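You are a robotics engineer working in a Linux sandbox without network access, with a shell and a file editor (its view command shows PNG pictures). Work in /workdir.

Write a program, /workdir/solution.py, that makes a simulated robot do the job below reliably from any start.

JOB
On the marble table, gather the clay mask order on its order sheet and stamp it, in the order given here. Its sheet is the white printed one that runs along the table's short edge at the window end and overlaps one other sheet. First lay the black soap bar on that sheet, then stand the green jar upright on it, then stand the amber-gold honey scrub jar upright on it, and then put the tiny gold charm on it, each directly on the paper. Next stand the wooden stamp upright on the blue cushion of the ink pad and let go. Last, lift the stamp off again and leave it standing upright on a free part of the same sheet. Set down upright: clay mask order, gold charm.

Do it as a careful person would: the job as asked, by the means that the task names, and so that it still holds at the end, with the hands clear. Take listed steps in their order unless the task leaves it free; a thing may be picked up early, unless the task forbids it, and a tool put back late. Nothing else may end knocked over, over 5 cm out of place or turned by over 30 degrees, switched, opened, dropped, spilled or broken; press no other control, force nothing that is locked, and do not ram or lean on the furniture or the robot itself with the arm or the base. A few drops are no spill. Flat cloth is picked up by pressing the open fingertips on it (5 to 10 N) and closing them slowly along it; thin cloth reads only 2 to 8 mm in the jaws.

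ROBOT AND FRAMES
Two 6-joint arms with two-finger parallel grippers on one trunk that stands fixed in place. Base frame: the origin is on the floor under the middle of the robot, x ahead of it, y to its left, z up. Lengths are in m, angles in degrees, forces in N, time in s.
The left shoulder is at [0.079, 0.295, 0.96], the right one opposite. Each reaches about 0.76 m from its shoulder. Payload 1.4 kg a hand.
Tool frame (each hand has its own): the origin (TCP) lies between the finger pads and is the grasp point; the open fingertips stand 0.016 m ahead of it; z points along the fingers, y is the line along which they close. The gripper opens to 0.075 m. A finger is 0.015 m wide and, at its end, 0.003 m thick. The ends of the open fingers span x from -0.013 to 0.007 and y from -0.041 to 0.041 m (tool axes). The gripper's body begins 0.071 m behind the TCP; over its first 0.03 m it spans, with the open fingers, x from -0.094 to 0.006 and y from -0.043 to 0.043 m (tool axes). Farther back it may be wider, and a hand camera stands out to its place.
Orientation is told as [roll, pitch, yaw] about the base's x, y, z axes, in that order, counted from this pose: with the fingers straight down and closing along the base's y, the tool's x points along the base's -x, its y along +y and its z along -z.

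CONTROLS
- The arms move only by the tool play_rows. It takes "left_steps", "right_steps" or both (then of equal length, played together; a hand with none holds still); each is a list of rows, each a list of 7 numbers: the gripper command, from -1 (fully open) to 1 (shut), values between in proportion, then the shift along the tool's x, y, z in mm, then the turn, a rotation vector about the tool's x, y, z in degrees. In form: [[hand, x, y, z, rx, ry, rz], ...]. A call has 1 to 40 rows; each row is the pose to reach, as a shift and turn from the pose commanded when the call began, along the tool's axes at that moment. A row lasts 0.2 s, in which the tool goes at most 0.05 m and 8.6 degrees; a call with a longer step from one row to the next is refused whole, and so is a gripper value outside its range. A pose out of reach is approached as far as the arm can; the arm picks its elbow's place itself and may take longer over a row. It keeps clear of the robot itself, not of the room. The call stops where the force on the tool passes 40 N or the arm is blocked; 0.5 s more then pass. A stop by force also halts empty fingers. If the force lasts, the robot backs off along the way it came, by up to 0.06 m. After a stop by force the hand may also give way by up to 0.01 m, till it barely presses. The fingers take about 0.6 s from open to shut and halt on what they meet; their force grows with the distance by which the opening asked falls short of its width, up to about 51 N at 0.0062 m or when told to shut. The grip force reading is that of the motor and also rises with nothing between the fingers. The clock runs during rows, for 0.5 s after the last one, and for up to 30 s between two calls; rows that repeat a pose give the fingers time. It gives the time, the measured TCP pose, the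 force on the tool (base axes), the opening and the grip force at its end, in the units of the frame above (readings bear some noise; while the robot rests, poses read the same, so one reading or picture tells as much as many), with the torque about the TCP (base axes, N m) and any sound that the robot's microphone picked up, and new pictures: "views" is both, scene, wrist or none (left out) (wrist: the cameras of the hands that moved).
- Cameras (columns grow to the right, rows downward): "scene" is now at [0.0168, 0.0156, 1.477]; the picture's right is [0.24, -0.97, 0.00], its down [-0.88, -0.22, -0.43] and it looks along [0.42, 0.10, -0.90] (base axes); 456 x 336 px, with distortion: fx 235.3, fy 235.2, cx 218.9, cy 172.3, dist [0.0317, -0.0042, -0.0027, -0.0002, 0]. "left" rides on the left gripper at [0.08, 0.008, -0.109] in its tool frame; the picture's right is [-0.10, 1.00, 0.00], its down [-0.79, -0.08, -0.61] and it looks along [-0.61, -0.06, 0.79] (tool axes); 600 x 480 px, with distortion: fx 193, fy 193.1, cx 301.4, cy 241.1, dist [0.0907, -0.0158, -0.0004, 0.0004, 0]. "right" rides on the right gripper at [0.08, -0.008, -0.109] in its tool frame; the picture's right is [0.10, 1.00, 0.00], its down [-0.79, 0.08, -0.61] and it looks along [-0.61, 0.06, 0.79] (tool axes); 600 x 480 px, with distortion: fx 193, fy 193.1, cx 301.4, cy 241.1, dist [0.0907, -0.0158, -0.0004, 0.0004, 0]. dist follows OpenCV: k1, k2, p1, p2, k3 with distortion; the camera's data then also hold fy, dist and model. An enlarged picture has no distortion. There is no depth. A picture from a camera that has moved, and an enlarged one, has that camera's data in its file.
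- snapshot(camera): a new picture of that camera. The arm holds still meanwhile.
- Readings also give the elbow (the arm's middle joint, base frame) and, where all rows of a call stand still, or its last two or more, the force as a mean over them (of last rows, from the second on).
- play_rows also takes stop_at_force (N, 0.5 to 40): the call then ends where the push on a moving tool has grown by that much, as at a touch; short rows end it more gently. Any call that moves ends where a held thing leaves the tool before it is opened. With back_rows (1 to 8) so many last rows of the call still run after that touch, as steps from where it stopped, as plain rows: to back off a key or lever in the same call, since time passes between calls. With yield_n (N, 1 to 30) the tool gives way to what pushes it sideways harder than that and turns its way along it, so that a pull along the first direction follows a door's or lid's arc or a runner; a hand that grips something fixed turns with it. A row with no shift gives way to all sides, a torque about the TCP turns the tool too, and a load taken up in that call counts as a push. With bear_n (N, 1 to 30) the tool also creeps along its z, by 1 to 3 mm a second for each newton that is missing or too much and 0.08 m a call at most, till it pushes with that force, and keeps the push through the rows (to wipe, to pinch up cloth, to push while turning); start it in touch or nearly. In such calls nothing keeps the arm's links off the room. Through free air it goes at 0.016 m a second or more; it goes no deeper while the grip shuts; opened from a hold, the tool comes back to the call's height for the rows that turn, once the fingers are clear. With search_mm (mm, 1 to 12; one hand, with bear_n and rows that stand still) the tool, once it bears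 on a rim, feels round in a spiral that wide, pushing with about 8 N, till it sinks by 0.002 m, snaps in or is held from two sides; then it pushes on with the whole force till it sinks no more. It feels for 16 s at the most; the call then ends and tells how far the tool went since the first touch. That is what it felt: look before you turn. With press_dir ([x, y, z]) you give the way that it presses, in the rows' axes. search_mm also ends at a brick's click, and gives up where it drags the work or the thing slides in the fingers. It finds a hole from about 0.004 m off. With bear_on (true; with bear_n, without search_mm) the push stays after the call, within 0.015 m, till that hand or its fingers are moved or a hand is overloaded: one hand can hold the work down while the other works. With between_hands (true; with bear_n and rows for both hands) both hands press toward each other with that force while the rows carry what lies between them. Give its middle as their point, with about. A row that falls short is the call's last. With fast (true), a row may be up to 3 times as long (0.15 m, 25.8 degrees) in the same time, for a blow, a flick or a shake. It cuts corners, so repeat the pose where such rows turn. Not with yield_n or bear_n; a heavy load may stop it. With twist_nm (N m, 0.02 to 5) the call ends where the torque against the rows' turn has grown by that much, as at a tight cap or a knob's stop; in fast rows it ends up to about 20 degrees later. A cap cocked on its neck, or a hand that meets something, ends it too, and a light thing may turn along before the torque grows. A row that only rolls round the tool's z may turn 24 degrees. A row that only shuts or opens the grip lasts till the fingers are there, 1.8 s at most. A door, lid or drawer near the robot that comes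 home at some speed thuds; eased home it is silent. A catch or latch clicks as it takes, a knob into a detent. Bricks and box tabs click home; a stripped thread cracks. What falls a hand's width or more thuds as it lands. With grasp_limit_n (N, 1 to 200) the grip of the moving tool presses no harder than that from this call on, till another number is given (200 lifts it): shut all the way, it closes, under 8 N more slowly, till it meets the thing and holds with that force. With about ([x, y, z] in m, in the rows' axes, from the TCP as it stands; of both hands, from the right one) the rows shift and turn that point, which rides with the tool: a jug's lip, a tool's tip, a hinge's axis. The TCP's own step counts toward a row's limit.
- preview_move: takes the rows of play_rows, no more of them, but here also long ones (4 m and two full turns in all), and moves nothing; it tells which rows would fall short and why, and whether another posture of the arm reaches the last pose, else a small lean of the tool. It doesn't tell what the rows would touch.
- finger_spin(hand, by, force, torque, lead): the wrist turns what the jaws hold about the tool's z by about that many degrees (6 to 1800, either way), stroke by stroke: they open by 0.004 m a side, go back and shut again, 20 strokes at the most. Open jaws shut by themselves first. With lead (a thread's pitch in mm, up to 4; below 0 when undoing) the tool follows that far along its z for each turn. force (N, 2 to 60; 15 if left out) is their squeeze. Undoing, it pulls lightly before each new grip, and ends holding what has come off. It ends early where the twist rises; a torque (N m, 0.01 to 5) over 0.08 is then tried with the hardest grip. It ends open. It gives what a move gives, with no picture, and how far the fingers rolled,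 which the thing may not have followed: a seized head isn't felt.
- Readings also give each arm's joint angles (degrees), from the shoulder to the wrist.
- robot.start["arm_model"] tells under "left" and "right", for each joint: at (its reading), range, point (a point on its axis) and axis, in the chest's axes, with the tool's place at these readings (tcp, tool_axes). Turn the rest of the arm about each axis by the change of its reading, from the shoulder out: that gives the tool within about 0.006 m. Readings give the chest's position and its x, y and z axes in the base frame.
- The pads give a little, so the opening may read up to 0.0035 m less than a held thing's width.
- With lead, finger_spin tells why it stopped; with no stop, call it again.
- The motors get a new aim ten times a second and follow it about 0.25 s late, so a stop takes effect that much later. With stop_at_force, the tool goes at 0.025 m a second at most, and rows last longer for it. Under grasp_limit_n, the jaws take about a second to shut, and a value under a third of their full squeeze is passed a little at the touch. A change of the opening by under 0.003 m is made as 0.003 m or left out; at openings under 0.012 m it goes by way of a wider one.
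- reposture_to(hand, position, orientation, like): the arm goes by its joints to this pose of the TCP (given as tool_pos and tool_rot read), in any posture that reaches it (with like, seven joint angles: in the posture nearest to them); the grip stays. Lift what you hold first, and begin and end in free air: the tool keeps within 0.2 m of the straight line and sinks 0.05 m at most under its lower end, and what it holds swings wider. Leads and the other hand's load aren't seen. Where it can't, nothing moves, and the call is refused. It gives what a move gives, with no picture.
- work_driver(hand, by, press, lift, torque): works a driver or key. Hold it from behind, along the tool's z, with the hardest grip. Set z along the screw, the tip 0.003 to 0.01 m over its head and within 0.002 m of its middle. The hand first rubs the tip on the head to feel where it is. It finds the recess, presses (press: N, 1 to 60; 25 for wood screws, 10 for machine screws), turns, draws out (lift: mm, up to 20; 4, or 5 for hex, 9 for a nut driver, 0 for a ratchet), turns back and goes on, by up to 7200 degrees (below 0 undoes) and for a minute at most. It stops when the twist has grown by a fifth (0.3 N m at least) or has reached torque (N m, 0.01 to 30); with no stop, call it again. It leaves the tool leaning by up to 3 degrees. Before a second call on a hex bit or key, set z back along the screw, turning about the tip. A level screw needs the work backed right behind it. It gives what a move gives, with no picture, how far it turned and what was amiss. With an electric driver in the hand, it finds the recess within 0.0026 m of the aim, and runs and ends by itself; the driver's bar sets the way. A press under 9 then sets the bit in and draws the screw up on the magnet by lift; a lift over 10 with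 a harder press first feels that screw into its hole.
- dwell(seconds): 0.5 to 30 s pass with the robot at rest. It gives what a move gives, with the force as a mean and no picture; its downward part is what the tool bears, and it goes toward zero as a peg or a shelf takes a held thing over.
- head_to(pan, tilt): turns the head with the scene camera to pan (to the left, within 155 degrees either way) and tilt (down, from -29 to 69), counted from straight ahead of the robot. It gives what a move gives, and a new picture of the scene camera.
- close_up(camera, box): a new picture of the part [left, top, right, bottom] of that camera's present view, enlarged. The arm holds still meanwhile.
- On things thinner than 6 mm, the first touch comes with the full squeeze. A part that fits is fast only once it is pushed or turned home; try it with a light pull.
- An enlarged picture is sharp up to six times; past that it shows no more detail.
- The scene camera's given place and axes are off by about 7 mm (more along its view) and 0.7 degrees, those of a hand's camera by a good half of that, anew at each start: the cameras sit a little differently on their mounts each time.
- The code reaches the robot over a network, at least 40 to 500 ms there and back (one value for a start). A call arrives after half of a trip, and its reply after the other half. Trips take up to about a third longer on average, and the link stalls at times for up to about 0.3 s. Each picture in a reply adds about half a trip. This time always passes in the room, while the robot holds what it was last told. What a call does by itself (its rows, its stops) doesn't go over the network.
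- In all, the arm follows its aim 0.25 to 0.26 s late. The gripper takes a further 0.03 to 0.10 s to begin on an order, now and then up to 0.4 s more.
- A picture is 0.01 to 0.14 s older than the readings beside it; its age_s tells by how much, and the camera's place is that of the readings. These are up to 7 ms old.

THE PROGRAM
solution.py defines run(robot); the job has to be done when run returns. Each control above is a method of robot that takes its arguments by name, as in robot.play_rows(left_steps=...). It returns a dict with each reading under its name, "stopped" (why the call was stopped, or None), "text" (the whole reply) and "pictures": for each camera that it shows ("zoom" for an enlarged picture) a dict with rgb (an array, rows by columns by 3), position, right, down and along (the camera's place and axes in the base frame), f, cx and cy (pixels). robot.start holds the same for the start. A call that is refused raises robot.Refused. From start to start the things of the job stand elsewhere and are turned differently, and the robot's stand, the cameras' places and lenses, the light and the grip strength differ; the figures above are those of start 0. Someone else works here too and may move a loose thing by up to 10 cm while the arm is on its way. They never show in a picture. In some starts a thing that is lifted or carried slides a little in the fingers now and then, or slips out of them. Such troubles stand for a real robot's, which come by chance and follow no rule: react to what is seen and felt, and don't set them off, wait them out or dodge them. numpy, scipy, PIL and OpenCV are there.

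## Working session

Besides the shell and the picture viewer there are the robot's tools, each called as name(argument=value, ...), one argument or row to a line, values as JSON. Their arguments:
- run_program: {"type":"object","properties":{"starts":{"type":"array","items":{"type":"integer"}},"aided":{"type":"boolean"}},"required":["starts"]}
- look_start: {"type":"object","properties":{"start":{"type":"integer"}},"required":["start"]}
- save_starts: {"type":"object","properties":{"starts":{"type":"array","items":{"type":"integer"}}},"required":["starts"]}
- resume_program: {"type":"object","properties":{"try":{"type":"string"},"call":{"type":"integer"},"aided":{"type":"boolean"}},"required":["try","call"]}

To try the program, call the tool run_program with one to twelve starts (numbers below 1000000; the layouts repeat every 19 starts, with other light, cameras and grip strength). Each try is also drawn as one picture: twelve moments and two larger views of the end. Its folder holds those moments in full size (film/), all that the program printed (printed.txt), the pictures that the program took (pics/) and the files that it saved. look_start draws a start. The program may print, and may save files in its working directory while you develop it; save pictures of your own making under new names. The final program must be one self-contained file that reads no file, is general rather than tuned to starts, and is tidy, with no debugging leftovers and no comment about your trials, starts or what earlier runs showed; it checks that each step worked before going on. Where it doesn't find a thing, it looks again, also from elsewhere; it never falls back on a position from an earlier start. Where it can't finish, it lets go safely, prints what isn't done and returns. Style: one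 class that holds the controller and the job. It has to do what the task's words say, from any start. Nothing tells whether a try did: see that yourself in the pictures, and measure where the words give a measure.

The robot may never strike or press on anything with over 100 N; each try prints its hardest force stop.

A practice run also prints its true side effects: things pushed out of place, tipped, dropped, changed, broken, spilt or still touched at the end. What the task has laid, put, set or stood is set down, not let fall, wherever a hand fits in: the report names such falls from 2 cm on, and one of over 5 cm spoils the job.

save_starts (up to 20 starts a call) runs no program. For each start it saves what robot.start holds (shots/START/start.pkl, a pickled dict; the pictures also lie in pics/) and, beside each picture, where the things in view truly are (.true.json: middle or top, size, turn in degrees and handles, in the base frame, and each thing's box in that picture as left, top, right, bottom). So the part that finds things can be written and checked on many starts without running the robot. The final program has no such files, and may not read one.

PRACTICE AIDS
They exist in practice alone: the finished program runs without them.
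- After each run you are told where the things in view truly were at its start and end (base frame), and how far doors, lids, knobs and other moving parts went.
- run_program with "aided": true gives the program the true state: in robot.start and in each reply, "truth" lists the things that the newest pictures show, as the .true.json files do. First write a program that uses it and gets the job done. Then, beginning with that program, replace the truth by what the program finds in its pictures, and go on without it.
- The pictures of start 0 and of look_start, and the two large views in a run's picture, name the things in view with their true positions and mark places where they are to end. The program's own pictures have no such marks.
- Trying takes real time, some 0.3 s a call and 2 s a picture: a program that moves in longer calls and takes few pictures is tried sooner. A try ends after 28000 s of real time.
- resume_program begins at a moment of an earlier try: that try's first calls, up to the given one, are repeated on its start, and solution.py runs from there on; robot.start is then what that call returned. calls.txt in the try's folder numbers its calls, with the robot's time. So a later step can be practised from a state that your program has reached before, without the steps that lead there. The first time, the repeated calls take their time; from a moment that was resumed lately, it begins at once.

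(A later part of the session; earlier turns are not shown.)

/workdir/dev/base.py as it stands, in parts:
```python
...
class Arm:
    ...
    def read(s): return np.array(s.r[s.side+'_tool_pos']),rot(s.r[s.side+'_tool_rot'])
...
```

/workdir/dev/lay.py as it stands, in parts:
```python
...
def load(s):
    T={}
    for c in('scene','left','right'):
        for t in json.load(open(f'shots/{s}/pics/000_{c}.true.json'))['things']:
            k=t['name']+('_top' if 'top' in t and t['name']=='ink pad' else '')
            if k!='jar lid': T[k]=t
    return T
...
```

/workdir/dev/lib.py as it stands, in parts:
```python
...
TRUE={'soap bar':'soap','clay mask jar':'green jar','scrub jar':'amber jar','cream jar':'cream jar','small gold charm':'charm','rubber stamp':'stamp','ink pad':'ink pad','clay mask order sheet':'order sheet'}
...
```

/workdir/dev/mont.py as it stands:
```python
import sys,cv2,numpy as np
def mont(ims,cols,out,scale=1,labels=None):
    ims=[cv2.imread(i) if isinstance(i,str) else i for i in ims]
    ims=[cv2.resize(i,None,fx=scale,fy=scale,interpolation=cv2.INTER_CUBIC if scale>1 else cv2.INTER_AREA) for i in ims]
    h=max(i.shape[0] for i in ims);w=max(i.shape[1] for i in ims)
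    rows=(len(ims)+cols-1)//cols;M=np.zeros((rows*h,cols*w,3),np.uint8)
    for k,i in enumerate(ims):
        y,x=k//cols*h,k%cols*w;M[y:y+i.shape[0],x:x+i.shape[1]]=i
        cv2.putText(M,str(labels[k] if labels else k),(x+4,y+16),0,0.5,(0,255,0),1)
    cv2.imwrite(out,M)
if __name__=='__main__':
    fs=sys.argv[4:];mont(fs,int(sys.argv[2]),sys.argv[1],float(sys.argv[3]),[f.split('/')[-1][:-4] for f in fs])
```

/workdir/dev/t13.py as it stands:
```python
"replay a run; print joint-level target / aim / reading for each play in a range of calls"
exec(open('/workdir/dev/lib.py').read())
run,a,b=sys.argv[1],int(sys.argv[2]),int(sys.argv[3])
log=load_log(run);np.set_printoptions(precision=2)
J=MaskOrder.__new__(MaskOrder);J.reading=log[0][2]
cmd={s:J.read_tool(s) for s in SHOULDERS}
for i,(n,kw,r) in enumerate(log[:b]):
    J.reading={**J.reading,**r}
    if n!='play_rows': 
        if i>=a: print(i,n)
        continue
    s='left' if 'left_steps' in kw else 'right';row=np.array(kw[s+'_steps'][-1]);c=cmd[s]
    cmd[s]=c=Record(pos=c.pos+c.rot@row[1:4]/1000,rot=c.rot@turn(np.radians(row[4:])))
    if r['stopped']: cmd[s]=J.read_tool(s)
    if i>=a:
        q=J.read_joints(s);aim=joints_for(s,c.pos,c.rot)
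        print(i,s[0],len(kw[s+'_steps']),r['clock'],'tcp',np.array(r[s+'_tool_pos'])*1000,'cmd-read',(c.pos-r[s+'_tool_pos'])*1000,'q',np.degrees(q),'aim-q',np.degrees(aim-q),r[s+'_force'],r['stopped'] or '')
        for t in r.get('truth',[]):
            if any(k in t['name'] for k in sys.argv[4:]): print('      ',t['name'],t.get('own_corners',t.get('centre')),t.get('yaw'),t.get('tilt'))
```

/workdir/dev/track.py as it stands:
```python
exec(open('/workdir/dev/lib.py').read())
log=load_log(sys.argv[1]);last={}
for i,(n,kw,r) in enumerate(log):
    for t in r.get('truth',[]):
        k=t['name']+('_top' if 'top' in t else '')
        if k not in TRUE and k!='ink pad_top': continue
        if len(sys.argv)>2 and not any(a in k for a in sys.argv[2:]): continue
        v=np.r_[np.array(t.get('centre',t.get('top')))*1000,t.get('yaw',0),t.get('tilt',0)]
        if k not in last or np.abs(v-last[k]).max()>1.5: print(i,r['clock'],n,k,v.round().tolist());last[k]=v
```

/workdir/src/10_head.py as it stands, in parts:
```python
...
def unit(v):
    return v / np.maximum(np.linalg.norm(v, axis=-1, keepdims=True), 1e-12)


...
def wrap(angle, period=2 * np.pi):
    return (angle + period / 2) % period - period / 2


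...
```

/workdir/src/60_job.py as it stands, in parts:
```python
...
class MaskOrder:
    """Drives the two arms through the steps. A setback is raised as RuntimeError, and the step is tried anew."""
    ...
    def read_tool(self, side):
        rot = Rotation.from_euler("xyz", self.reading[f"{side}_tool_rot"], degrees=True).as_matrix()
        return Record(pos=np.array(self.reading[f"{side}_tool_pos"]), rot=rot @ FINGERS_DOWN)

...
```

```bash
cd /workdir && head -42 runs/018_start32/notes.txt | cut -c1-200; python3 dev/track.py 018_start32 soap scrub | head -50
```

```text
[7] MAP ink p(315,91 0.88 0.9) green(455,-87 0.91 0.9) amber(391,-24 0.92 0.8) cream(449,341 0.94 0.9) soap(634,-250 0.90 1.0) stamp(426,162 0.93 0.9) charm(538,-145 0.90 1.0) sheet 1.0
[21] PLAN soap right cost 6.6 tilt 45 to [590.4  -75.82]
[23]  look 0.83 [ 0.6  0.1 -0.3] [-1.9  0.   1.2] table 0.9/227 order 0.9/67 other 0.5/63 place 0.9/40 ink p 0.8/83 green 0.9/83 amber 0.9/62 cream 0.6/17 soap 0.8/114 stamp 0.8/35 charm 1.0/10 [-0.  
[25]  look 0.87 [-0.   0.  -0.1] [2.3 0.2 1.8] table 0.9/211 order 0.9/54 other 0.7/38 place 1.0/35 ink p 0.8/59 green 0.9/78 amber 0.9/51 soap 1.0/120 stamp 0.6/29 charm 1.0/13 [-0.5  0.6]
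[28]  look 0.78 [-0.1 -0.   0.2] [ 1.   0.8 -0.5] table 0.8/199 order 0.7/29 other 0.7/31 place 0.9/33 ink p 0.5/61 green 0.9/87 amber 0.9/52 soap 0.9/103 stamp 0.6/14 charm 1.0/10 [0.2 0.6]
[28]   at soap [-0.1 -0.1  4.1] F [4.7, 0.4, -1.8] w 0.0751 0.0
[29]   grip soap [0.1 1.1 7.7] F [5.3, -0.9, 1.4] w 0.0548 20.9
[32]  look 0.78 [-0.3  0.2  0.1] [ 0.4 -3.9 -2.4] table 0.8/112 order 1.0/169 other 0.1/41 place 0.8/44 green 0.8/59 cream 0.7/56 stamp 0.7/89 charm 0.9/13 
[36]   touch 0.007 [ 0.3  0.6 -2.7] F [0.8, 1.5, 1.8] w 0.0548 21.0
[36]   down soap [ 0.3  0.6 -2.7] F [0.8, 1.5, 1.8] w 0.0548 21.0
[40]   open soap [ 2.9  4.  -0.5] F [-3.4, 0.5, -0.6] w 0.0748 0.0
[47] MAP ink p(315,91 1.13 0.9) green(455,-87 1.19 0.9) amber(391,-24 1.20 0.8) cream(449,341 1.22 1.0) soap(592,-73 1.14 1.0) stamp(426,162 1.21 1.0) charm(538,-145 1.19 1.0) sheet 1.0
[47] PLAN green jar left cost 0.4 tilt 30 to [511.39  -0.52]
[49]  look 0.82 [ 0.3  0.3 -0. ] [-3.3  7.3 -2. ] table 0.9/125 order 1.0/59 other 0.5/127 place 0.8/5 green 0.9/152 amber 1.0/47 soap 1.0/63 charm 1.0/7 [ 0.7 -1.3]
[51]  look 0.8 [-0.  -0.  -0.1] [-0.2  0.   0.3] table 0.8/110 order 1.0/49 other 0.5/103 green 0.8/147 amber 1.0/68 soap 1.0/68 charm 1.0/1 [0.2 0.3]
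[54]  look 0.74 [ 0.   0.  -0.2] [-0.8 -0.6 -1. ] table 0.7/82 order 1.0/16 other 0.5/89 green 0.7/124 amber 1.0/80 soap 0.8/51 [0.2 0.2]
[54]   at green jar [ 2.1 -5.1  3.1] F [1.4, -0.9, 1.1] w 0.0751 0.1
[56]  look 0.8 [ 0.   0.1 -0.1] [-1.2 -0.9 -0.6] table 0.8/110 order 1.0/50 other 0.5/106 green 0.8/152 amber 1.0/70 soap 0.9/65 [-0.2 -0.1]
[59]  look 0.72 [-0.1 -0.1 -0.1] [ 0.3 -0.2  0.5] table 0.7/77 order 0.9/16 other 0.5/93 green 0.6/114 amber 1.0/85 soap 0.8/50 [ 0.2 -0.3]
[59]   at green jar [0.  0.5 1.2] F [2.5, -2.3, 0.5] w 0.0751 0.1
[60]   grip green jar [ 0.5 -1.1 -1.3] F [2.7, -3.7, 2.4] w 0.0473 20.4
[64]  look 0.73 [-0.3  0.1 -0. ] [-0.2 -1.1 -0.2] table 0.8/113 order 1.0/68 other 0.4/118 place 0.9/58 amber 0.7/29 charm 1.0/9 
[68]   touch 0.007 [ 2.2 -1.4  0.3] F [5.3, -3.4, -0.6] w 0.047 26.3
[68]   down green jar [ 2.2 -1.4  0.3] F [5.3, -3.4, -0.6] w 0.047 26.3
[72]   open green jar [ 4.2 -1.4  2.3] F [0.8, -0.7, -1.8] w 0.0751 0.0
[79] MAP ink p(315,91 1.13 1.0) green(515,4 1.23 0.8) amber(391,-24 1.21 0.8) cream(449,341 1.21 1.0) soap(592,-73 1.13 1.0) stamp(426,162 1.21 1.0) charm(538,-145 1.19 1.0) sheet 1.0
[79] PLAN amber jar left cost 0.8 tilt 18 to [525.   126.31]
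[81]  look 0.81 [ 0.3 -0.2  0.3] [4.7 4.5 2.2] table 0.9/111 order 1.0/62 other 0.5/120 place 0.9/18 green 0.9/121 amber 0.9/155 soap 0.8/30 charm 1.0/5 [-0.3 -0.2]
[83]  look 0.8 [ 0.1 -0.1  0. ] [0.5 0.1 0.4] table 0.9/92 order 0.9/54 other 0.5/89 green 0.8/118 amber 0.9/164 soap 0.5/10 charm 1.0/8 [ 0.3 -0.6]
[86]  look 0.76 [ 0.1  0.1 -0. ] [ 0.6  0.6 -0.2] table 0.8/78 order 1.0/42 other 0.4/65 green 0.8/100 amber 0.8/147 charm 1.0/7 [-0.4  0.3]
[86]   at amber jar [ 0.1 -0.6 -0.5] F [0.4, -0.8, 2.9] w 0.0751 0.2
[87]   grip amber jar [-2.  -1.2 -3.7] F [-2.8, 3.8, -0.4] w 0.0467 27.0
[87]   the fingers shut to 47 mm on the amber jar
[96] MAP ink p(315,91 1.13 0.9) green(515,4 1.24 0.8) amber(394,-21 1.20 0.8) cream(449,341 1.21 1.0) soap(592,-73 1.12 1.0) stamp(426,162 1.21 1.0) charm(538,-145 1.18 1.0) sheet 1.0
[96] PLAN amber jar left cost 0.8 tilt 17 to [525.   126.31]
[98]  look 0.78 [-0.3  0.   0. ] [-0.4 -1.9 -0.1] table 0.8/110 order 1.0/81 other 0.5/100 place 1.0/38 green 0.7/102 amber 0.9/147 soap 0.4/17 charm 1.0/6 [ 0.  -0.6]
[100]  look 0.79 [ 0.1 -0.   0.1] [ 0.2  0.7 -0.2] table 0.9/98 order 0.9/85 other 0.4/94 place 0.9/16 green 0.8/84 amber 0.9/159 charm 1.0/3 [ 0.5 -0.4]
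[103]  look 0.7 [-0.1 -0.  -0.1] [-0.6 -1.7  0.6] table 0.6/85 order 0.8/94 other 0.4/78 green 0.8/63 amber 0.8/158 charm 1.0/7 [-0.6 -0.2]
[103]   at amber jar [-0.8 -1.2  0.8] F [-2.2, 2.1, 1.9] w 0.0748 0.0
[104]   grip amber jar [-2.5 -1.8 -2.8] F [-1.3, 1.9, 1.7] w 0.0464 26.1
[104]   the fingers shut to 46 mm on the amber jar
[113] MAP ink p(315,91 1.13 0.9) green(515,4 1.24 0.8) amber(395,-20 1.21 0.8) cream(449,341 1.21 0.9) soap(592,-73 1.12 1.0) stamp(426,162 1.21 1.0) charm(538,-145 1.19 1.0) sheet 1.0
0 0.0 start soap bar [638.0, -256.0, 772.0, -93.0, 0.0]
0 0.0 start scrub jar [396.0, -28.0, 786.0, -135.0, 0.0]
29 85.9 play_rows soap bar [640.0, -252.0, 773.0, -104.0, 0.0]
30 88.2 play_rows soap bar [639.0, -252.0, 811.0, -104.0, 0.0]
31 92.1 play_rows soap bar [594.0, -86.0, 800.0, -130.0, 2.0]
33 94.7 play_rows soap bar [598.0, -81.0, 791.0, -130.0, 1.0]
34 96.5 play_rows soap bar [598.0, -79.0, 782.0, -129.0, 0.0]
35 98.3 play_rows soap bar [598.0, -79.0, 775.0, -129.0, 0.0]
36 100.2 play_rows soap bar [598.0, -78.0, 773.0, -129.0, 1.0]
37 101.8 play_rows soap bar [600.0, -76.0, 774.0, -129.0, 2.0]
38 103.3 play_rows soap bar [598.0, -79.0, 772.0, 45.0, 180.0]
87 216.5 play_rows scrub jar [399.0, -26.0, 786.0, -134.0, 0.0]
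104 260.2 play_rows scrub jar [400.0, -24.0, 786.0, -134.0, 0.0]
121 302.1 play_rows scrub jar [403.0, -20.0, 786.0, -133.0, 0.0]
138 345.4 play_rows scrub jar [407.0, -18.0, 786.0, -132.0, 0.0]
155 388.4 play_rows scrub jar [410.0, -14.0, 786.0, -131.0, 0.0]
```

```bash
cd /workdir && head -24 runs/018_start33/notes.txt | cut -c1-200; python3 dev/track.py 018_start33 soap charm | head -50
```

```text
[7] MAP ink p(244,163 0.81 0.9) green(497,-116 0.90 0.9) amber(433,-53 0.91 0.8) cream(490,312 0.90 1.0) soap(692,-300 0.79 1.0) stamp(415,261 0.94 0.9) charm(703,-167 0.93 1.0) sheet 1.0
[25] PLAN soap right cost 3.9 tilt 49 to [564.73 -36.11]
[27]  look 0.92 [0.6 0.2 0.1] [-7.2 -3.2 -0.5] table 1.0/129 soap 0.8/111 [0.1 0. ]
[29]  look 0.85 [ 0.  -0.1  0. ] [-0.  -0.6  0.6] table 0.7/122 soap 1.0/103 [-0.5 -0.1]
[32]  look 0.76 [ 1.9 -1.9 -0. ] [-1.5  0.7  3.4] table 0.9/90 soap 0.6/91 [ 0.2 -0.4]
[32]   at soap [-0.5  1.2  5.7] F [-2.0, 0.1, 1.8] w 0.075 0.1
[33]   grip soap [-0.6  0.1  3. ] F [-6.3, -0.3, 1.5] w 0.0563 22.4
[36]  look 0.73 [-3.3  1.   0.4] [ 5.4 -4.3 -2.6] table 0.6/91 order 1.0/49 other 0.4/133 place 1.0/47 green 0.9/184 amber 1.0/25 
[40]   touch 0.007 [1.1 1.9 2.4] F [2.4, 1.2, 2.2] w 0.0546 22.4
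[40]   down soap [1.1 1.9 2.4] F [2.4, 1.2, 2.2] w 0.0546 22.4
[44]   open soap [2.3 2.1 2.7] F [-2.7, -2.4, 0.6] w 0.0745 0.1
[51] MAP ink p(244,163 1.08 0.9) green(496,-117 1.17 0.9) amber(433,-53 1.18 0.8) cream(490,312 1.17 0.9) soap(740,-119 0.77 1.0) stamp(415,261 1.22 0.9) charm(703,-167 1.19 1.0) sheet 1.0
[53]  search None
[55]  search ('soap', array([ 667.73, -117.6 ,  760.  ]), 0.64)
[57]  search None
[59]  search ('soap', array([ 667.25, -134.86,  760.  ]), 0.63)
[61]  search ('soap', array([ 651.72, -141.21,  760.  ]), 0.54)
[64]  search ('soap', array([536.08, 267.87, 760.  ]), 0.54)
[66]  search None
[69]  search ('soap', array([ 673.9, -168.5,  760. ]), 0.52)
[71]  search ('soap', array([ 668.24, -117.71,  760.  ]), 0.65)
[74]  search ('soap', array([550.72, 245.07, 760.  ]), 0.53)
[76]  search ('soap', array([549.19, 252.14, 760.  ]), 0.54)
[78]  search ('soap', array([529.55, 371.7 , 760.  ]), 0.47)
0 0.0 start soap bar [690.0, -313.0, 772.0, 134.0, 0.0]Traceback (most recent call last):
  File "/workdir/dev/track.py", line 9, in <module>
    if k not in last or np.abs(v-last[k]).max()>1.5: print(i,r['clock'],n,k,v.round().tolist());last[k]=v
                                                             ~^^^^^^^^^
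KeyError: 'clock'
```

```bash
cd /workdir && sed -i "s/r\['clock'\],n,k/r.get('clock'),n,k/" dev/track.py && python3 dev/track.py 018_start33 soap charm | head -50; python3 dev/t13.py 018_start33 38 46 soap | cut -c1-260;  python3 dev/t13.py 018_start32 35 41 soap | cut -c1-260; python3 - <<'EOF'
import pickle
for run,a,b in (('018_start33',40,45),('018_start32',36,41)):
    log=pickle.load(open(f'/workdir/runs/{run}/log.pkl','rb'))
    for i in range(a,b):
        n,kw,r=log[i];print(i,r['text'][:100].replace('\n',' | '),[ (k,r[k]) for k in r if 'right_op' in k or 'right_grip' in k or 'sound' in k or 'heard' in k], kw['right_steps'][-1][0])
print(r['text'])
EOF
```

```text
0 0.0 start soap bar [690.0, -313.0, 772.0, 134.0, 0.0]
4 None close_up small gold charm [701.0, -180.0, 769.0, 96.0, 0.0]
33 77.3 play_rows soap bar [693.0, -311.0, 772.0, 138.0, 0.0]
34 79.3 play_rows soap bar [689.0, -310.0, 822.0, 138.0, 1.0]
35 84.0 play_rows soap bar [570.0, -52.0, 826.0, 145.0, 2.0]
37 86.8 play_rows soap bar [570.0, -48.0, 785.0, 145.0, 3.0]
38 88.0 play_rows soap bar [569.0, -47.0, 780.0, 146.0, 3.0]
39 89.6 play_rows soap bar [568.0, -47.0, 775.0, 145.0, 3.0]
40 91.2 play_rows soap bar [570.0, -45.0, 774.0, 145.0, 3.0]
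42 94.1 play_rows soap bar [739.0, -132.0, 772.0, -24.0, 0.0]
38 r 3 88.0 tcp [566.8 -46.3 793.6] cmd-read [-0.42  1.43 -4.66] q [35.79 66.26 51.13 43.06 45.02 60.39] aim-q [ 0.09  0.46  0.1  -0.45 -0.15  0.61] [4.5, 2.8, -0.7] 
       soap bar [0.569, -0.047, 0.78] 146.0 3
39 r 5 89.6 tcp [566.2 -46.5 787.6] cmd-read [ 0.18  1.63 -6.67] q [35.79 66.83 51.31 42.6  45.   60.7 ] aim-q [ 0.09  0.6   0.36 -1.15 -0.12  0.3 ] [-3.9, -3.6, 0.8] 
       soap bar [0.568, -0.047, 0.775] 145.0 3
40 r 5 91.2 tcp [568.  -44.5 786.4] cmd-read [ -5.12   1.05 -11.29] q [36.14 66.6  52.72 40.22 46.12 60.69] aim-q [ 0.28  1.07  0.08  0.29 -0.36  0.92] [2.4, 1.2, 2.2] 
       soap bar [0.57, -0.045, 0.774] 145.0 3
41 r 3 92.5 tcp [568.5 -44.8 786.2] cmd-read [-0.36  0.79 -2.02] q [36.2  66.87 52.38 40.39 46.6  61.  ] aim-q [ 0.17  0.3  -0.02 -0.22  0.34  0.19] [-4.3, -3.6, 1.2] 
       soap bar [0.57, -0.045, 0.774] 145.0 2
42 r 3 94.1 tcp [570.2 -43.5 787.2] cmd-read [-2.06 -0.51 -3.02] q [36.23 66.79 52.5  39.7  46.7  60.9 ] aim-q [ 0.14  0.38 -0.13  0.47  0.25  0.29] [-0.9, -0.5, 1.8] 
       soap bar [0.739, -0.132, 0.772] -24.0 0
43 r 3 95.5 tcp [570.1 -43.4 786.8] cmd-read [-1.96 -0.61 -2.62] q [36.24 66.73 52.7  39.49 46.68 60.9 ] aim-q [ 0.13  0.44 -0.34  0.69  0.26  0.29] [1.7, 1.4, 0.6] 
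       soap bar [0.739, -0.132, 0.772] -24.0 0
44 r 3 97.0 tcp [569.3 -44.2 786.7] cmd-read [-1.16  0.19 -2.52] q [36.23 66.86 52.38 40.1  46.7  60.9 ] aim-q [ 0.14  0.31 -0.02  0.08  0.24  0.29] [-2.7, -2.4, 0.6] 
       soap bar [0.739, -0.132, 0.772] -24.0 0
45 r 11 99.8 tcp [571.6 -43.2 888.3] cmd-read [ 0.15  1.21 11.36] q [36.24 62.22 38.42 57.92 46.99 61.1 ] aim-q [ 0.22 -0.93 -0.41  0.51  0.54  0.3 ] [0.1, 1.0, -2.7] 
       soap bar [0.739, -0.132, 0.772] -24.0 0
35 r 4 98.3 tcp [592.7 -72.4 809.3] cmd-read [ 2.92  2.1  -2.22] q [ 19.82  48.75  86.56  -2.02 -17.01 -21.1 ] aim-q [ 0.07  0.64 -0.03 -1.49 -0.18 -0.39] [-0.4, 1.0, 1.1] 
       soap bar [0.598, -0.079, 0.775] -129.0 0
36 r 5 100.2 tcp [593.3 -72.9 806.4] cmd-read [-1.03 -0.79 -5.91] q [ 19.62  48.87  87.88  -4.51 -17.51 -21.2 ] aim-q [-0.13  0.58  0.38 -0.75 -0.44 -0.47] [0.8, 1.5, 1.8] 
       soap bar [0.598, -0.078, 0.773] -129.0 1
37 r 3 101.8 tcp [594.5 -70.7 807.7] cmd-read [ 0.96  0.76 -2.73] q [ 19.71  48.88  88.06  -5.42 -17.8  -21.4 ] aim-q [-0.05  0.53 -0.11 -0.62 -0.38 -0.33] [0.2, 0.3, 1.7] 
       soap bar [0.6, -0.076, 0.774] -129.0 2
38 r 3 103.3 tcp [595.7 -69.5 808.9] cmd-read [-0.24 -0.44 -3.93] q [ 19.8   48.87  88.11  -5.99 -17.8  -21.6 ] aim-q [-0.13  0.54 -0.16 -0.05 -0.38 -0.13] [1.5, 1.0, 0.1] 
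       soap bar [0.598, -0.079, 0.772] 45.0 180
39 r 3 105.1 tcp [595.6 -69.2 808.9] cmd-read [-0.14 -0.74 -3.93] q [ 19.78  48.89  88.1   -6.   -17.99 -21.6 ] aim-q [-0.11  0.52 -0.15 -0.04 -0.19 -0.13] [0.5, 0.2, 1.0] 
       soap bar [0.598, -0.079, 0.772] 45.0 180
40 r 3 106.8 tcp [595.7 -69.6 808.8] cmd-read [-0.24 -0.34 -3.83] q [ 19.73  48.9   88.1   -6.   -18.01 -21.6 ] aim-q [-0.06  0.51 -0.15 -0.04 -0.17 -0.13] [-3.4, 0.5, -0.6] 
       soap bar [0.598, -0.079, 0.772] 45.0 180
40 clock: 91.2 | left_tool_pos: [0.2188, 0.4988, 0.9991] | left_tool_rot: [-0.1, 0.7, 45.9] | left_force: [1. [('right_opening', 0.0546), ('right_grip_force', 22.4)] 1.0
41 clock: 92.5 | left_tool_pos: [0.2188, 0.4988, 0.9991] | left_tool_rot: [-0.1, 0.7, 46.0] | left_force: [1. [('right_opening', 0.0546), ('right_grip_force', 22.7)] 1.0
42 clock: 94.1 | left_tool_pos: [0.2187, 0.4988, 0.9991] | left_tool_rot: [-0.1, 0.7, 46.0] | left_force: [1. [('right_opening', 0.0575), ('right_grip_force', 0.1)] -0.5360000000000003
43 clock: 95.5 | left_tool_pos: [0.2187, 0.4988, 0.9991] | left_tool_rot: [-0.1, 0.7, 46.0] | left_force: [1. [('right_opening', 0.0625), ('right_grip_force', 0.1)] -0.6693333333333336
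44 clock: 97.0 | left_tool_pos: [0.2187, 0.4988, 0.9991] | left_tool_rot: [-0.1, 0.7, 46.0] | left_force: [1. [('right_opening', 0.0745), ('right_grip_force', 0.1)] -1.0
36 clock: 100.2 | left_tool_pos: [0.2199, 0.4994, 0.9991] | left_tool_rot: [-0.2, 0.5, 45.5] | left_force: [1 [('right_opening', 0.0548), ('right_grip_force', 21.0)] 1.0
37 clock: 101.8 | left_tool_pos: [0.2199, 0.4994, 0.9991] | left_tool_rot: [-0.2, 0.5, 45.5] | left_force: [1 [('right_opening', 0.0548), ('right_grip_force', 20.8)] 1.0
38 clock: 103.3 | left_tool_pos: [0.2197, 0.4997, 0.9995] | left_tool_rot: [-0.2, 0.5, 45.5] | left_force: [1 [('right_opening', 0.0577), ('right_grip_force', 0.0)] -0.5413333333333334
39 clock: 105.1 | left_tool_pos: [0.2197, 0.4997, 0.9995] | left_tool_rot: [-0.2, 0.5, 45.5] | left_force: [2 [('right_opening', 0.0629), ('right_grip_force', 0.0)] -0.6746666666666665
40 clock: 106.8 | left_tool_pos: [0.2197, 0.4997, 0.9995] | left_tool_rot: [-0.2, 0.5, 45.5] | left_force: [2 [('right_opening', 0.0748), ('right_grip_force', 0.0)] -1.0
clock: 106.8
left_tool_pos: [0.2197, 0.4997, 0.9995]
left_tool_rot: [-0.2, 0.5, 45.5]
left_force: [2.1, 0.8, 1.2]
left_mean force: [1.56, 1.44, 0.64]
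left_wrist_torque: [0.03, 0.04, 0.0]
left_opening: 0.0751
left_grip_force: 0.1
left_joint angles: [-50.5, 6.5, 0.0, 93.5, 80.5, 89.8, -5.0]
left_elbow: [0.0921, 0.3382, 1.2221]
right_tool_pos: [0.5957, -0.0696, 0.8088]
right_tool_rot: [-8.1, -50.9, 53.4]
right_force: [-3.4, 0.5, -0.6]
right_mean force: [-2.26, -1.15, 0.88]
right_wrist_torque: [-0.03, -0.03, -0.01]
right_opening: 0.0748
right_grip_force: 0.0
right_joint angles: [19.7, 48.9, 0.0, 88.1, -6.0, 72.0, -21.6]
right_elbow: [0.266, -0.226, 1.1342]
right joints allow a turn about the tool's z of: [140.0, -90.0]
chest position: [0.0002, 0.0, 0.9602]
chest axes: [[1.0, 0.0, 0.0], [0.0, 1.0, 0.0], [0.0, 0.0, 1.0]]
head pan, tilt: [-0.1, 52.1]
```

```bash
cd /workdir && cat > dev/rel.py <<'EOF'
"state of the held thing just before each release, and after"
exec(open('/workdir/dev/lib.py').read())
np.set_printoptions(precision=1)
want=sys.argv[1]
for run in sys.argv[2:]:
    log=pickle.load(open(f'/workdir/runs/{run}/log.pkl','rb'));J=MaskOrder.__new__(MaskOrder);J.reading=log[0][2];was=False;prev=None
    for i,(n,kw,r) in enumerate(log):
        J.reading={**J.reading,**r}
        if n!='play_rows': continue
        s='left' if 'left_steps' in kw else 'right';shut=kw[s+'_steps'][-1][0]>0.99;tool=J.read_tool(s)
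        T=[t for t in r['truth'] if t['name'] in TRUE and 'tilt' in t and 'sheet' not in t['name']]
        if shut: prev=(tool,T,r[s+'_force'],[t for t in r['truth'] if t['name']=='clay mask order sheet'])
        elif was and prev[1]:
            t=min(prev[1],key=lambda t:np.linalg.norm(t['centre']-prev[0].pos))
            u=[x for x in T if x['name']==t['name']]
            if want in t['name'] and u:
                u=u[0];z=prev[0].rot[:,2];sh=prev[3] and prev[3][0]
                loc=''
                if sh:
                    c=np.array(sh['own_corners']);loc=(np.array([(t['centre']-c[2])@unit(c[3]-c[2]),(t['centre']-c[2])@unit(c[1]-c[2])])*1000).round()
                print(run,i,s[0],'z',t['centre'][2],'tilt',t['tilt'],'-> d',(np.array(u['centre'])-t['centre'])*1000,'dyaw',round(wrap(u['yaw']-t['yaw'],360)),'tilt',u['tilt'],'| lean',round(np.degrees(np.arccos(-z[2]))),'zdir',z[:2].round(2).tolist(),'on sheet',loc)
        was=shut
EOF
python3 dev/rel.py soap 011_start{19,21,24,26} 014_start{20,22,23,25,27,28,29,30} 018_start{28,30,31,32,33,34,35,36}; python3 - <<'EOF'
import pickle
log=pickle.load(open(f'/workdir/runs/018_start33/log.pkl','rb'))
for t in log[41][2]['truth']: print({k:v for k,v in t.items() if k!='box'})
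EOF
```

```text
011_start19 40 r z 0.773 tilt 1 -> d [ 0.  1. -1.] dyaw 0 tilt 0 | lean 48 zdir [0.56, 0.49] on sheet [59. 53.]
011_start21 39 r z 0.772 tilt 0 -> d [1. 0. 0.] dyaw 1 tilt 0 | lean 47 zdir [0.69, -0.24] on sheet [65. 66.]
011_start24 39 r z 0.772 tilt 0 -> d [1. 0. 0.] dyaw 1 tilt 0 | lean 41 zdir [0.56, -0.35] on sheet [60. 88.]
011_start26 49 r z 0.774 tilt 2 -> d [-1. -1. -2.] dyaw 1 tilt 0 | lean 52 zdir [0.78, -0.02] on sheet [61. 64.]
014_start20 48 r z 0.772 tilt 0 -> d [0. 0. 0.] dyaw 0 tilt 0 | lean 49 zdir [0.57, 0.49] on sheet [59. 52.]
014_start22 39 r z 0.773 tilt 1 -> d [ 3. -4. -1.] dyaw 1 tilt 0 | lean 47 zdir [0.55, 0.49] on sheet [57. 89.]
014_start23 45 r z 0.773 tilt 1 -> d [ 1.  1. -1.] dyaw 0 tilt 0 | lean 50 zdir [0.57, 0.51] on sheet [61. 75.]
014_start25 36 r z 0.773 tilt 1 -> d [ 0.  0. -1.] dyaw 0 tilt 0 | lean 52 zdir [0.57, 0.55] on sheet [61. 79.]
014_start27 40 r z 0.773 tilt 2 -> d [ 0.  0. -1.] dyaw -1 tilt 0 | lean 47 zdir [0.47, 0.57] on sheet [65. 85.]
014_start28 38 r z 0.773 tilt 1 -> d [ 7. -5. 15.] dyaw -5 tilt 90 | lean 35 zdir [0.39, 0.43] on sheet [56. 89.]
014_start29 38 r z 0.773 tilt 2 -> d [16. -5. -1.] dyaw 0 tilt 0 | lean 43 zdir [0.57, -0.37] on sheet [64. 60.]
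014_start30 49 r z 0.773 tilt 2 -> d [-6.  7. -1.] dyaw -5 tilt 0 | lean 35 zdir [0.28, 0.51] on sheet [55. 77.]
018_start28 40 r z 0.774 tilt 0 -> d [ 0.  0. -2.] dyaw 0 tilt 0 | lean 35 zdir [0.39, 0.43] on sheet [55. 89.]
018_start30 40 r z 0.773 tilt 0 -> d [ 1.  0. -1.] dyaw 0 tilt 0 | lean 46 zdir [0.35, 0.62] on sheet [58. 79.]
018_start31 44 r z 0.773 tilt 1 -> d [ 0.  0. -1.] dyaw -1 tilt 0 | lean 53 zdir [0.63, 0.48] on sheet [59. 51.]
018_start32 38 r z 0.774 tilt 2 -> d [-2. -3. -2.] dyaw 174 tilt 180 | lean 51 zdir [0.57, 0.53] on sheet [72. 52.]
018_start33 42 r z 0.774 tilt 2 -> d [169. -87.  -2.] dyaw -169 tilt 0 | lean 50 zdir [0.62, -0.44] on sheet [ 62. 149.]
018_start34 44 r z 0.773 tilt 0 -> d [ 0.  0. -1.] dyaw 0 tilt 0 | lean 52 zdir [0.58, 0.52] on sheet [59. 67.]
018_start35 43 r z 0.773 tilt 1 -> d [ 0.  0. -1.] dyaw 0 tilt 0 | lean 46 zdir [0.42, 0.59] on sheet [58. 69.]
018_start36 40 r z 0.773 tilt 1 -> d [ 0.  0. -1.] dyaw 0 tilt 0 | lean 53 zdir [0.58, 0.54] on sheet [57. 68.]
{'name': 'soap bar', 'centre': [0.57, -0.045, 0.774], 'size': [0.08, 0.055, 0.024], 'yaw': 145.0, 'tilt': 2, 'foot_top_z': [0.76, 0.788]}
{'name': 'clay mask order sheet', 'centre': [0.601, -0.014, 0.76], 'corners': [[0.631, -0.194, 0.76], [0.78, -0.046, 0.76], [0.57, 0.165, 0.76], [0.421, 0.017, 0.76]], 'top_z': 0.76, 'own_corners': [[0.57, 0.165, 0.76], [0.421, 0.017, 0.76], [0.631, -0.194, 0.76], [0.78, -0.046, 0.76]], 'lies_open': 1.0}
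{'name': 'clay mask jar', 'centre': [0.495, -0.127, 0.784], 'size': [0.048, 0.048, 0.049], 'yaw': -135.0, 'tilt': 0, 'foot_top_z': [0.76, 0.809]}
{'name': 'scrub jar', 'centre': [0.431, -0.064, 0.786], 'size': [0.048, 0.048, 0.053], 'yaw': -135.0, 'tilt': 0, 'foot_top_z': [0.76, 0.813]}
{'name': 'small gold charm', 'centre': [0.701, -0.18, 0.769], 'size': [0.011, 0.011, 0.019], 'yaw': 96.0, 'tilt': 0, 'foot_top_z': [0.76, 0.779]}
{'name': 'rubber stamp', 'centre': [0.416, 0.25, 0.798], 'size': [0.062, 0.029, 0.077], 'yaw': 125.0, 'tilt': 0, 'foot_top_z': [0.76, 0.837]}
{'name': 'ink pad', 'top': [0.244, 0.153, 0.774], 'size': [0.096, 0.058], 'yaw': -105.0}
{'name': 'jar lid', 'centre': [0.495, -0.127, 0.805], 'size': [0.053, 0.053, 0.014], 'yaw': -135.0, 'tilt': 0, 'foot_top_z': [0.797, 0.812]}
{'name': 'jar lid', 'centre': [0.431, -0.064, 0.809], 'size': [0.053, 0.053, 0.014], 'yaw': -135.0, 'tilt': 0, 'foot_top_z': [0.801, 0.816]}
{'name': 'bath salts order sheet', 'centre': [0.75, 0.054, 0.76], 'corners': [[0.716, -0.124, 0.76], [0.93, 0.082, 0.76], [0.784, 0.233, 0.76], [0.57, 0.027, 0.76]], 'top_z': 0.761, 'own_corners': [[0.716, -0.124, 0.76], [0.93, 0.082, 0.76], [0.784, 0.233, 0.76], [0.57, 0.027, 0.76]], 'lies_open': 1.0}
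{'name': 'cream jar', 'centre': [0.491, 0.301, 0.785], 'size': [0.048, 0.048, 0.051], 'yaw': -120.0, 'tilt': 0, 'foot_top_z': [0.76, 0.811]}
{'name': 'jar lid', 'centre': [0.491, 0.301, 0.807], 'size': [0.053, 0.053, 0.014], 'yaw': -120.0, 'tilt': 0, 'foot_top_z': [0.799, 0.814]}
{'name': 'ink pad', 'centre': [0.279, 0.144, 0.768], 'size': [0.11, 0.144, 0.016], 'yaw': -105.0, 'tilt': 0, 'foot_top_z': [0.76, 0.776]}
{'name': 'placemat', 'centre': [0.727, 0.293, 0.762], 'corners': [[0.845, 0.182, 0.763], [0.839, 0.411, 0.762], [0.643, 0.516, 0.762], [0.655, 0.067, 0.763]], 'top_z': 0.764, 'own_corners': [[0.643, 0.516, 0.762], [0.579, 0.289, 0.762], [0.655, 0.067, 0.763], [0.852, 0.288, 0.762]], 'lies_open': 1.0}
{'name': 'packed mailer', 'centre': [0.89, -0.231, 0.782], 'size': [0.24, 0.266, 0.045], 'yaw': -135.0, 'tilt': 0, 'foot_top_z': [0.76, 0.805]}
```

```bash
cd /workdir && R="011_start19 011_start21 011_start24 011_start26 014_start20 014_start22 014_start23 014_start25 014_start27 014_start28 014_start29 014_start30 018_start28 018_start30 018_start31 018_start32 018_start34 018_start35 018_start36"; for w in stamp jar charm; do echo == $w; python3 dev/rel.py $w $R | awk '{print $1,$2,$4,$5,$6,$7,$8,$9,$10,$11,$12,$13,$14,$15,$16,$17,$18}' | sed 's/|.*//' | sed 's/_start/_/' | paste - - ; done
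```

```text
== stamp
011_19 152 z 0.813 tilt 0 -> d [ 0. 0. -1.] dyaw 0 tilt 0 	011_19 175 z 0.799 tilt 1 -> d [1. 0. 0.] dyaw -1 tilt 0 
011_21 150 z 0.812 tilt 0 -> d [0. 0. 0.] dyaw 0 tilt 0 	011_21 172 z 0.801 tilt 5 -> d [-2. -3. -2.] dyaw 0 tilt 0 
011_24 132 z 0.813 tilt 2 -> d [ 1. 1. -1.] dyaw 0 tilt 0 	011_24 155 z 0.799 tilt 2 -> d [1. 1. 0.] dyaw 0 tilt 0 
011_26 142 z 0.813 tilt 4 -> d [ 1. 2. -1.] dyaw 0 tilt 0 	011_26 165 z 0.799 tilt 1 -> d [ 1. -1. 0.] dyaw 0 tilt 0 
014_20 139 z 0.812 tilt 0 -> d [0. 0. 0.] dyaw 0 tilt 0 	014_20 161 z 0.799 tilt 1 -> d [ 1. -1. 0.] dyaw 4 tilt 0 
014_22 128 z 0.812 tilt 0 -> d [0. 0. 0.] dyaw 0 tilt 0 	014_22 150 z 0.799 tilt 1 -> d [1. 1. 0.] dyaw 0 tilt 0 
014_23 135 z 0.812 tilt 0 -> d [0. 0. 0.] dyaw 0 tilt 0 	014_23 157 z 0.799 tilt 2 -> d [1. 1. 0.] dyaw 0 tilt 0 
014_25 126 z 0.813 tilt 7 -> d [-2. 4. -1.] dyaw 0 tilt 0 	014_25 148 z 0.799 tilt 1 -> d [-6. -5. 0.] dyaw -5 tilt 0 
014_27 129 z 0.813 tilt 4 -> d [-1. 1. 0.] dyaw 0 tilt 0 	014_27 151 z 0.799 tilt 1 -> d [2. 2. 0.] dyaw -2 tilt 0 
014_29 130 z 0.812 tilt 0 -> d [0. 0. 0.] dyaw 0 tilt 0 	014_29 152 z 0.799 tilt 1 -> d [1. 1. 0.] dyaw 1 tilt 0 
014_30 139 z 0.814 tilt 3 -> d [-1. 2. -2.] dyaw 0 tilt 0 	014_30 161 z 0.799 tilt 2 -> d [2. 0. 0.] dyaw 0 tilt 0 
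018_28 147 z 0.813 tilt 1 -> d [1. 0. 0.] dyaw 0 tilt 0 	018_28 173 z 0.799 tilt 1 -> d [1. 1. 0.] dyaw -1 tilt 1 
018_30 148 z 0.813 tilt 1 -> d [-1. 0. 0.] dyaw 0 tilt 0 	018_30 174 z 0.8 tilt 2 -> d [ 0. -1. -1.] dyaw 0 tilt 0 
018_31 152 z 0.813 tilt 4 -> d [-2. 2. -1.] dyaw 0 tilt 0 	018_31 178 z 0.799 tilt 1 -> d [1. 1. 0.] dyaw 0 tilt 2 
018_34 152 z 0.813 tilt 2 -> d [0. 1. 0.] dyaw 0 tilt 2 	018_34 178 z 0.799 tilt 1 -> d [-1. 1. 0.] dyaw 0 tilt 0 
018_35 150 z 0.813 tilt 1 -> d [ 0. -1. 0.] dyaw 0 tilt 0 	018_35 176 z 0.799 tilt 3 -> d [ 1. -1. 0.] dyaw 0 tilt 2 
018_36 162 z 0.812 tilt 0 -> d [0. 0. 0.] dyaw 0 tilt 0 	018_36 188 z 0.799 tilt 1 -> d [ 0. -1. 0.] dyaw 0 tilt 0 
== jar
011_19 63 z 0.784 tilt 0 -> d [-1. 1. 1.] dyaw -1 tilt 0 	011_19 87 z 0.787 tilt 1 -> d [-1. 0. 0.] dyaw 0 tilt 0 
011_21 63 z 0.785 tilt 0 -> d [0. 0. 0.] dyaw 0 tilt 0 	011_21 87 z 0.787 tilt 0 -> d [1. 0. 0.] dyaw 1 tilt 0 
011_24 62 z 0.785 tilt 1 -> d [0. 0. 0.] dyaw 0 tilt 0 	011_24 85 z 0.787 tilt 0 -> d [-1. 1. 0.] dyaw 1 tilt 0 
011_26 72 z 0.785 tilt 1 -> d [0. 1. 0.] dyaw 0 tilt 0 	011_26 95 z 0.787 tilt 1 -> d [0. 0. 0.] dyaw 0 tilt 0 
014_20 71 z 0.785 tilt 1 -> d [0. 0. 0.] dyaw -1 tilt 0 	014_20 94 z 0.787 tilt 0 -> d [0. 0. 0.] dyaw 0 tilt 0 
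014_22 61 z 0.784 tilt 0 -> d [-1. 0. 1.] dyaw 0 tilt 0 	014_22 83 z 0.787 tilt 0 -> d [0. 0. 0.] dyaw -1 tilt 0 
014_23 67 z 0.785 tilt 1 -> d [0. 0. 0.] dyaw 0 tilt 0 	014_23 90 z 0.787 tilt 1 -> d [0. 0. 0.] dyaw 0 tilt 0 
014_25 59 z 0.785 tilt 2 -> d [-1. 0. 0.] dyaw 0 tilt 0 	014_25 81 z 0.787 tilt 1 -> d [-1. 0. 0.] dyaw 1 tilt 0 
014_27 62 z 0.785 tilt 1 -> d [0. 0. 0.] dyaw -1 tilt 0 	014_27 84 z 0.787 tilt 1 -> d [0. 0. 0.] dyaw 0 tilt 0 
014_29 61 z 0.785 tilt 0 -> d [0. 0. 0.] dyaw 0 tilt 0 	014_29 84 z 0.787 tilt 0 -> d [-1. 0. 0.] dyaw 1 tilt 0 
014_30 71 z 0.785 tilt 1 -> d [0. 0. 0.] dyaw 0 tilt 0 	014_30 94 z 0.787 tilt 2 -> d [0. 0. 0.] dyaw 0 tilt 0 
018_28 67 z 0.785 tilt 1 -> d [0. 0. 0.] dyaw 0 tilt 0 	018_28 93 z 0.787 tilt 1 -> d [1. 0. 0.] dyaw 0 tilt 0 
018_30 67 z 0.785 tilt 1 -> d [0. 0. 0.] dyaw 0 tilt 0 	018_30 94 z 0.787 tilt 1 -> d [1. 1. 0.] dyaw 1 tilt 0 
018_31 71 z 0.785 tilt 1 -> d [-1. 0. 0.] dyaw 0 tilt 0 	018_31 98 z 0.787 tilt 1 -> d [1. 0. 0.] dyaw 0 tilt 0 
018_32 70 z 0.785 tilt 1 -> d [1. 0. 0.] dyaw 0 tilt 0 	018_32 89 z 0.786 tilt 0 -> d [0. 0. 0.] dyaw 0 tilt 0 
018_32 106 z 0.786 tilt 0 -> d [0. 0. 0.] dyaw 0 tilt 0 	018_32 123 z 0.786 tilt 0 -> d [0. 0. 0.] dyaw 0 tilt 0 
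018_32 140 z 0.786 tilt 0 -> d [0. 0. 0.] dyaw 0 tilt 0 	018_32 157 z 0.786 tilt 0 -> d [0. 0. 0.] dyaw 0 tilt 0 
018_34 71 z 0.785 tilt 2 -> d [1. 0. 0.] dyaw 1 tilt 0 	018_34 98 z 0.787 tilt 1 -> d [ 0. -1. 0.] dyaw 0 tilt 0 
018_35 69 z 0.785 tilt 1 -> d [0. 0. 0.] dyaw 0 tilt 0 	018_35 96 z 0.788 tilt 0 -> d [-1. 0. -1.] dyaw -1 tilt 0 
018_36 67 z 0.785 tilt 1 -> d [0. 0. 0.] dyaw 0 tilt 0 	018_36 94 z 0.787 tilt 1 -> d [0. 0. 0.] dyaw 1 tilt 0 
== charm
011_19 104 z 0.772 tilt 1 -> d [ 0. 0. -3.] dyaw 0 tilt 0 	011_19 129 z 0.77 tilt 5 -> d [-1. 0. 0.] dyaw 0 tilt 0 
011_21 104 z 0.773 tilt 2 -> d [-1. 0. -4.] dyaw -1 tilt 0 	011_21 128 z 0.77 tilt 3 -> d [0. 0. 0.] dyaw -1 tilt 0 
011_24 109 z 0.77 tilt 1 -> d [0. 0. 0.] dyaw 1 tilt 0 	011_26 119 z 0.77 tilt 6 -> d [0. 0. 0.] dyaw 1 tilt 0 
014_20 117 z 0.771 tilt 5 -> d [-1. 5. -1.] dyaw -1 tilt 0 	014_22 106 z 0.77 tilt 4 -> d [ 0. -2. 0.] dyaw -1 tilt 0 
014_23 113 z 0.77 tilt 1 -> d [0. 0. 0.] dyaw -1 tilt 0 	014_25 104 z 0.77 tilt 1 -> d [1. 1. 0.] dyaw 0 tilt 0 
014_27 107 z 0.77 tilt 5 -> d [0. 0. 0.] dyaw 1 tilt 0 	014_29 107 z 0.769 tilt 1 -> d [-1. 2. 1.] dyaw 2 tilt 0 
014_30 117 z 0.77 tilt 2 -> d [-2. 0. 0.] dyaw 1 tilt 0 	018_28 121 z 0.769 tilt 0 -> d [ 0. -1. 1.] dyaw 1 tilt 0 
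018_30 122 z 0.771 tilt 0 -> d [ 0. 0. -1.] dyaw 0 tilt 0 	018_31 126 z 0.77 tilt 1 -> d [1. 0. 0.] dyaw -1 tilt 0 
018_34 126 z 0.77 tilt 6 -> d [0. 0. 0.] dyaw -3 tilt 0 	018_35 124 z 0.77 tilt 2 -> d [-1. 0. 0.] dyaw 3 tilt 0 
018_36 136 z 0.769 tilt 1 -> d [0. 0. 1.] dyaw -1 tilt 0 	
```

```bash
cd /workdir && cat > solution.py <<'EOF'
def show(tag,r):
    print(tag,r['right_opening'],r['right_grip_force'],r['right_tool_pos'],[(t['centre'],t['yaw'],t['tilt']) for t in r['truth'] if t['name']=='soap bar'])
def run(robot):
    still=lambda g,n=3:[[g,0,0,0,0,0,0]]*n
    for f in (12,6,3,1.5,1):
        show(f,robot.play_rows(right_steps=still(1),grasp_limit_n=f))
    show('open',robot.play_rows(right_steps=still(-0.536)))
    show('open',robot.play_rows(right_steps=still(-1)))
EOF
```

```text
(no output)
```

resume_program(
  try="018_start33",
  call=40,
  aided=true,
)

```text
start 33: the program ran to its end; ended at 101 s after 7 calls; force stops 0; side effects: soap bar tipped; picture: runs/019_start33/film.png
truly, at the start (base frame, m): soap bar middle [0.69, -0.313, 0.772], turned 134.0 degrees; clay mask order sheet middle [0.599, -0.014, 0.76], its own corners [[0.571, 0.165, 0.76], [0.42, 0.02, 0.76], [0.626, -0.194, 0.76], [0.777, -0.048, 0.76]], 100% lying open; clay mask jar middle [0.495, -0.127, 0.784], turned -135.0 degrees; scrub jar middle [0.431, -0.064, 0.786], turned -135.0 degrees; rubber stamp middle [0.416, 0.25, 0.798], turned 125.0 degrees; ink pad top [0.244, 0.153, 0.774], turned -105.0 degrees; ink pad middle [0.279, 0.144, 0.768], turned -105.0 degrees; jar lid middle [0.431, -0.064, 0.809], turned -135.0 degrees; jar lid middle [0.491, 0.301, 0.807], turned -120.0 degrees; cream jar middle [0.491, 0.301, 0.785], turned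 -120.0 degrees; jar lid middle [0.495, -0.127, 0.805], turned -135.0 degrees
truly, at the end (base frame, m): soap bar middle [0.585, -0.025, 0.788], turned 143.0 degrees; clay mask order sheet middle [0.599, -0.016, 0.76], its own corners [[0.566, 0.163, 0.76], [0.419, 0.013, 0.76], [0.632, -0.195, 0.76], [0.778, -0.045, 0.76]], 100% lying open; clay mask jar middle [0.495, -0.127, 0.784], turned -135.0 degrees; scrub jar middle [0.431, -0.064, 0.786], turned -135.0 degrees; small gold charm middle [0.701, -0.18, 0.769], turned 96.0 degrees; rubber stamp middle [0.416, 0.25, 0.798], turned 125.0 degrees; ink pad top [0.244, 0.153, 0.774], turned -105.0 degrees; jar lid middle [0.495, -0.127, 0.805], turned -135.0 degrees; jar lid middle [0.431, -0.064, 0.809], turned -135.0 degrees; bath salts order sheet middle [0.75, 0.054, 0.76], its own corners [[0.716, -0.124, 0.76], [0.93, 0.082, 0.76], [0.784, 0.233, 0.76], [0.57, 0.027, 0.76]], 100% lying open; cream jar middle [0.491, 0.301, 0.785], turned -120.0 degrees; jar lid middle [0.491, 0.301, 0.807], turned -120.0 degrees; ink pad middle [0.279, 0.144, 0.768], turned -105.0 degrees; placemat middle [0.727, 0.293, 0.762], its own corners [[0.643, 0.516, 0.762], [0.579, 0.289, 0.762], [0.655, 0.067, 0.763], [0.852, 0.288, 0.762]], 100% lying open; packed mailer middle [0.89, -0.231, 0.782], turned -135.0 degrees
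12 0.0548 11.4 [0.5677, -0.0438, 0.7861] [([0.57, -0.044, 0.774], 145.0, 2)]
6 0.0549 5.5 [0.5678, -0.0433, 0.786] [([0.57, -0.044, 0.774], 145.0, 3)]
3 0.0549 5.5 [0.5678, -0.0433, 0.7859] [([0.57, -0.044, 0.774], 145.0, 3)]
1.5 0.0549 5.4 [0.5679, -0.0433, 0.7859] [([0.57, -0.044, 0.774], 145.0, 3)]
1 0.0549 5.2 [0.5687, -0.0446, 0.7849] [([0.571, -0.044, 0.773], 145.0, 2)]
open 0.0579 0.2 [0.5669, -0.0427, 0.7831] [([0.577, -0.035, 0.79], 143.0, 73)]
open 0.0749 0.1 [0.5665, -0.0433, 0.7825] [([0.585, -0.025, 0.788], 143.0, 90)]
```

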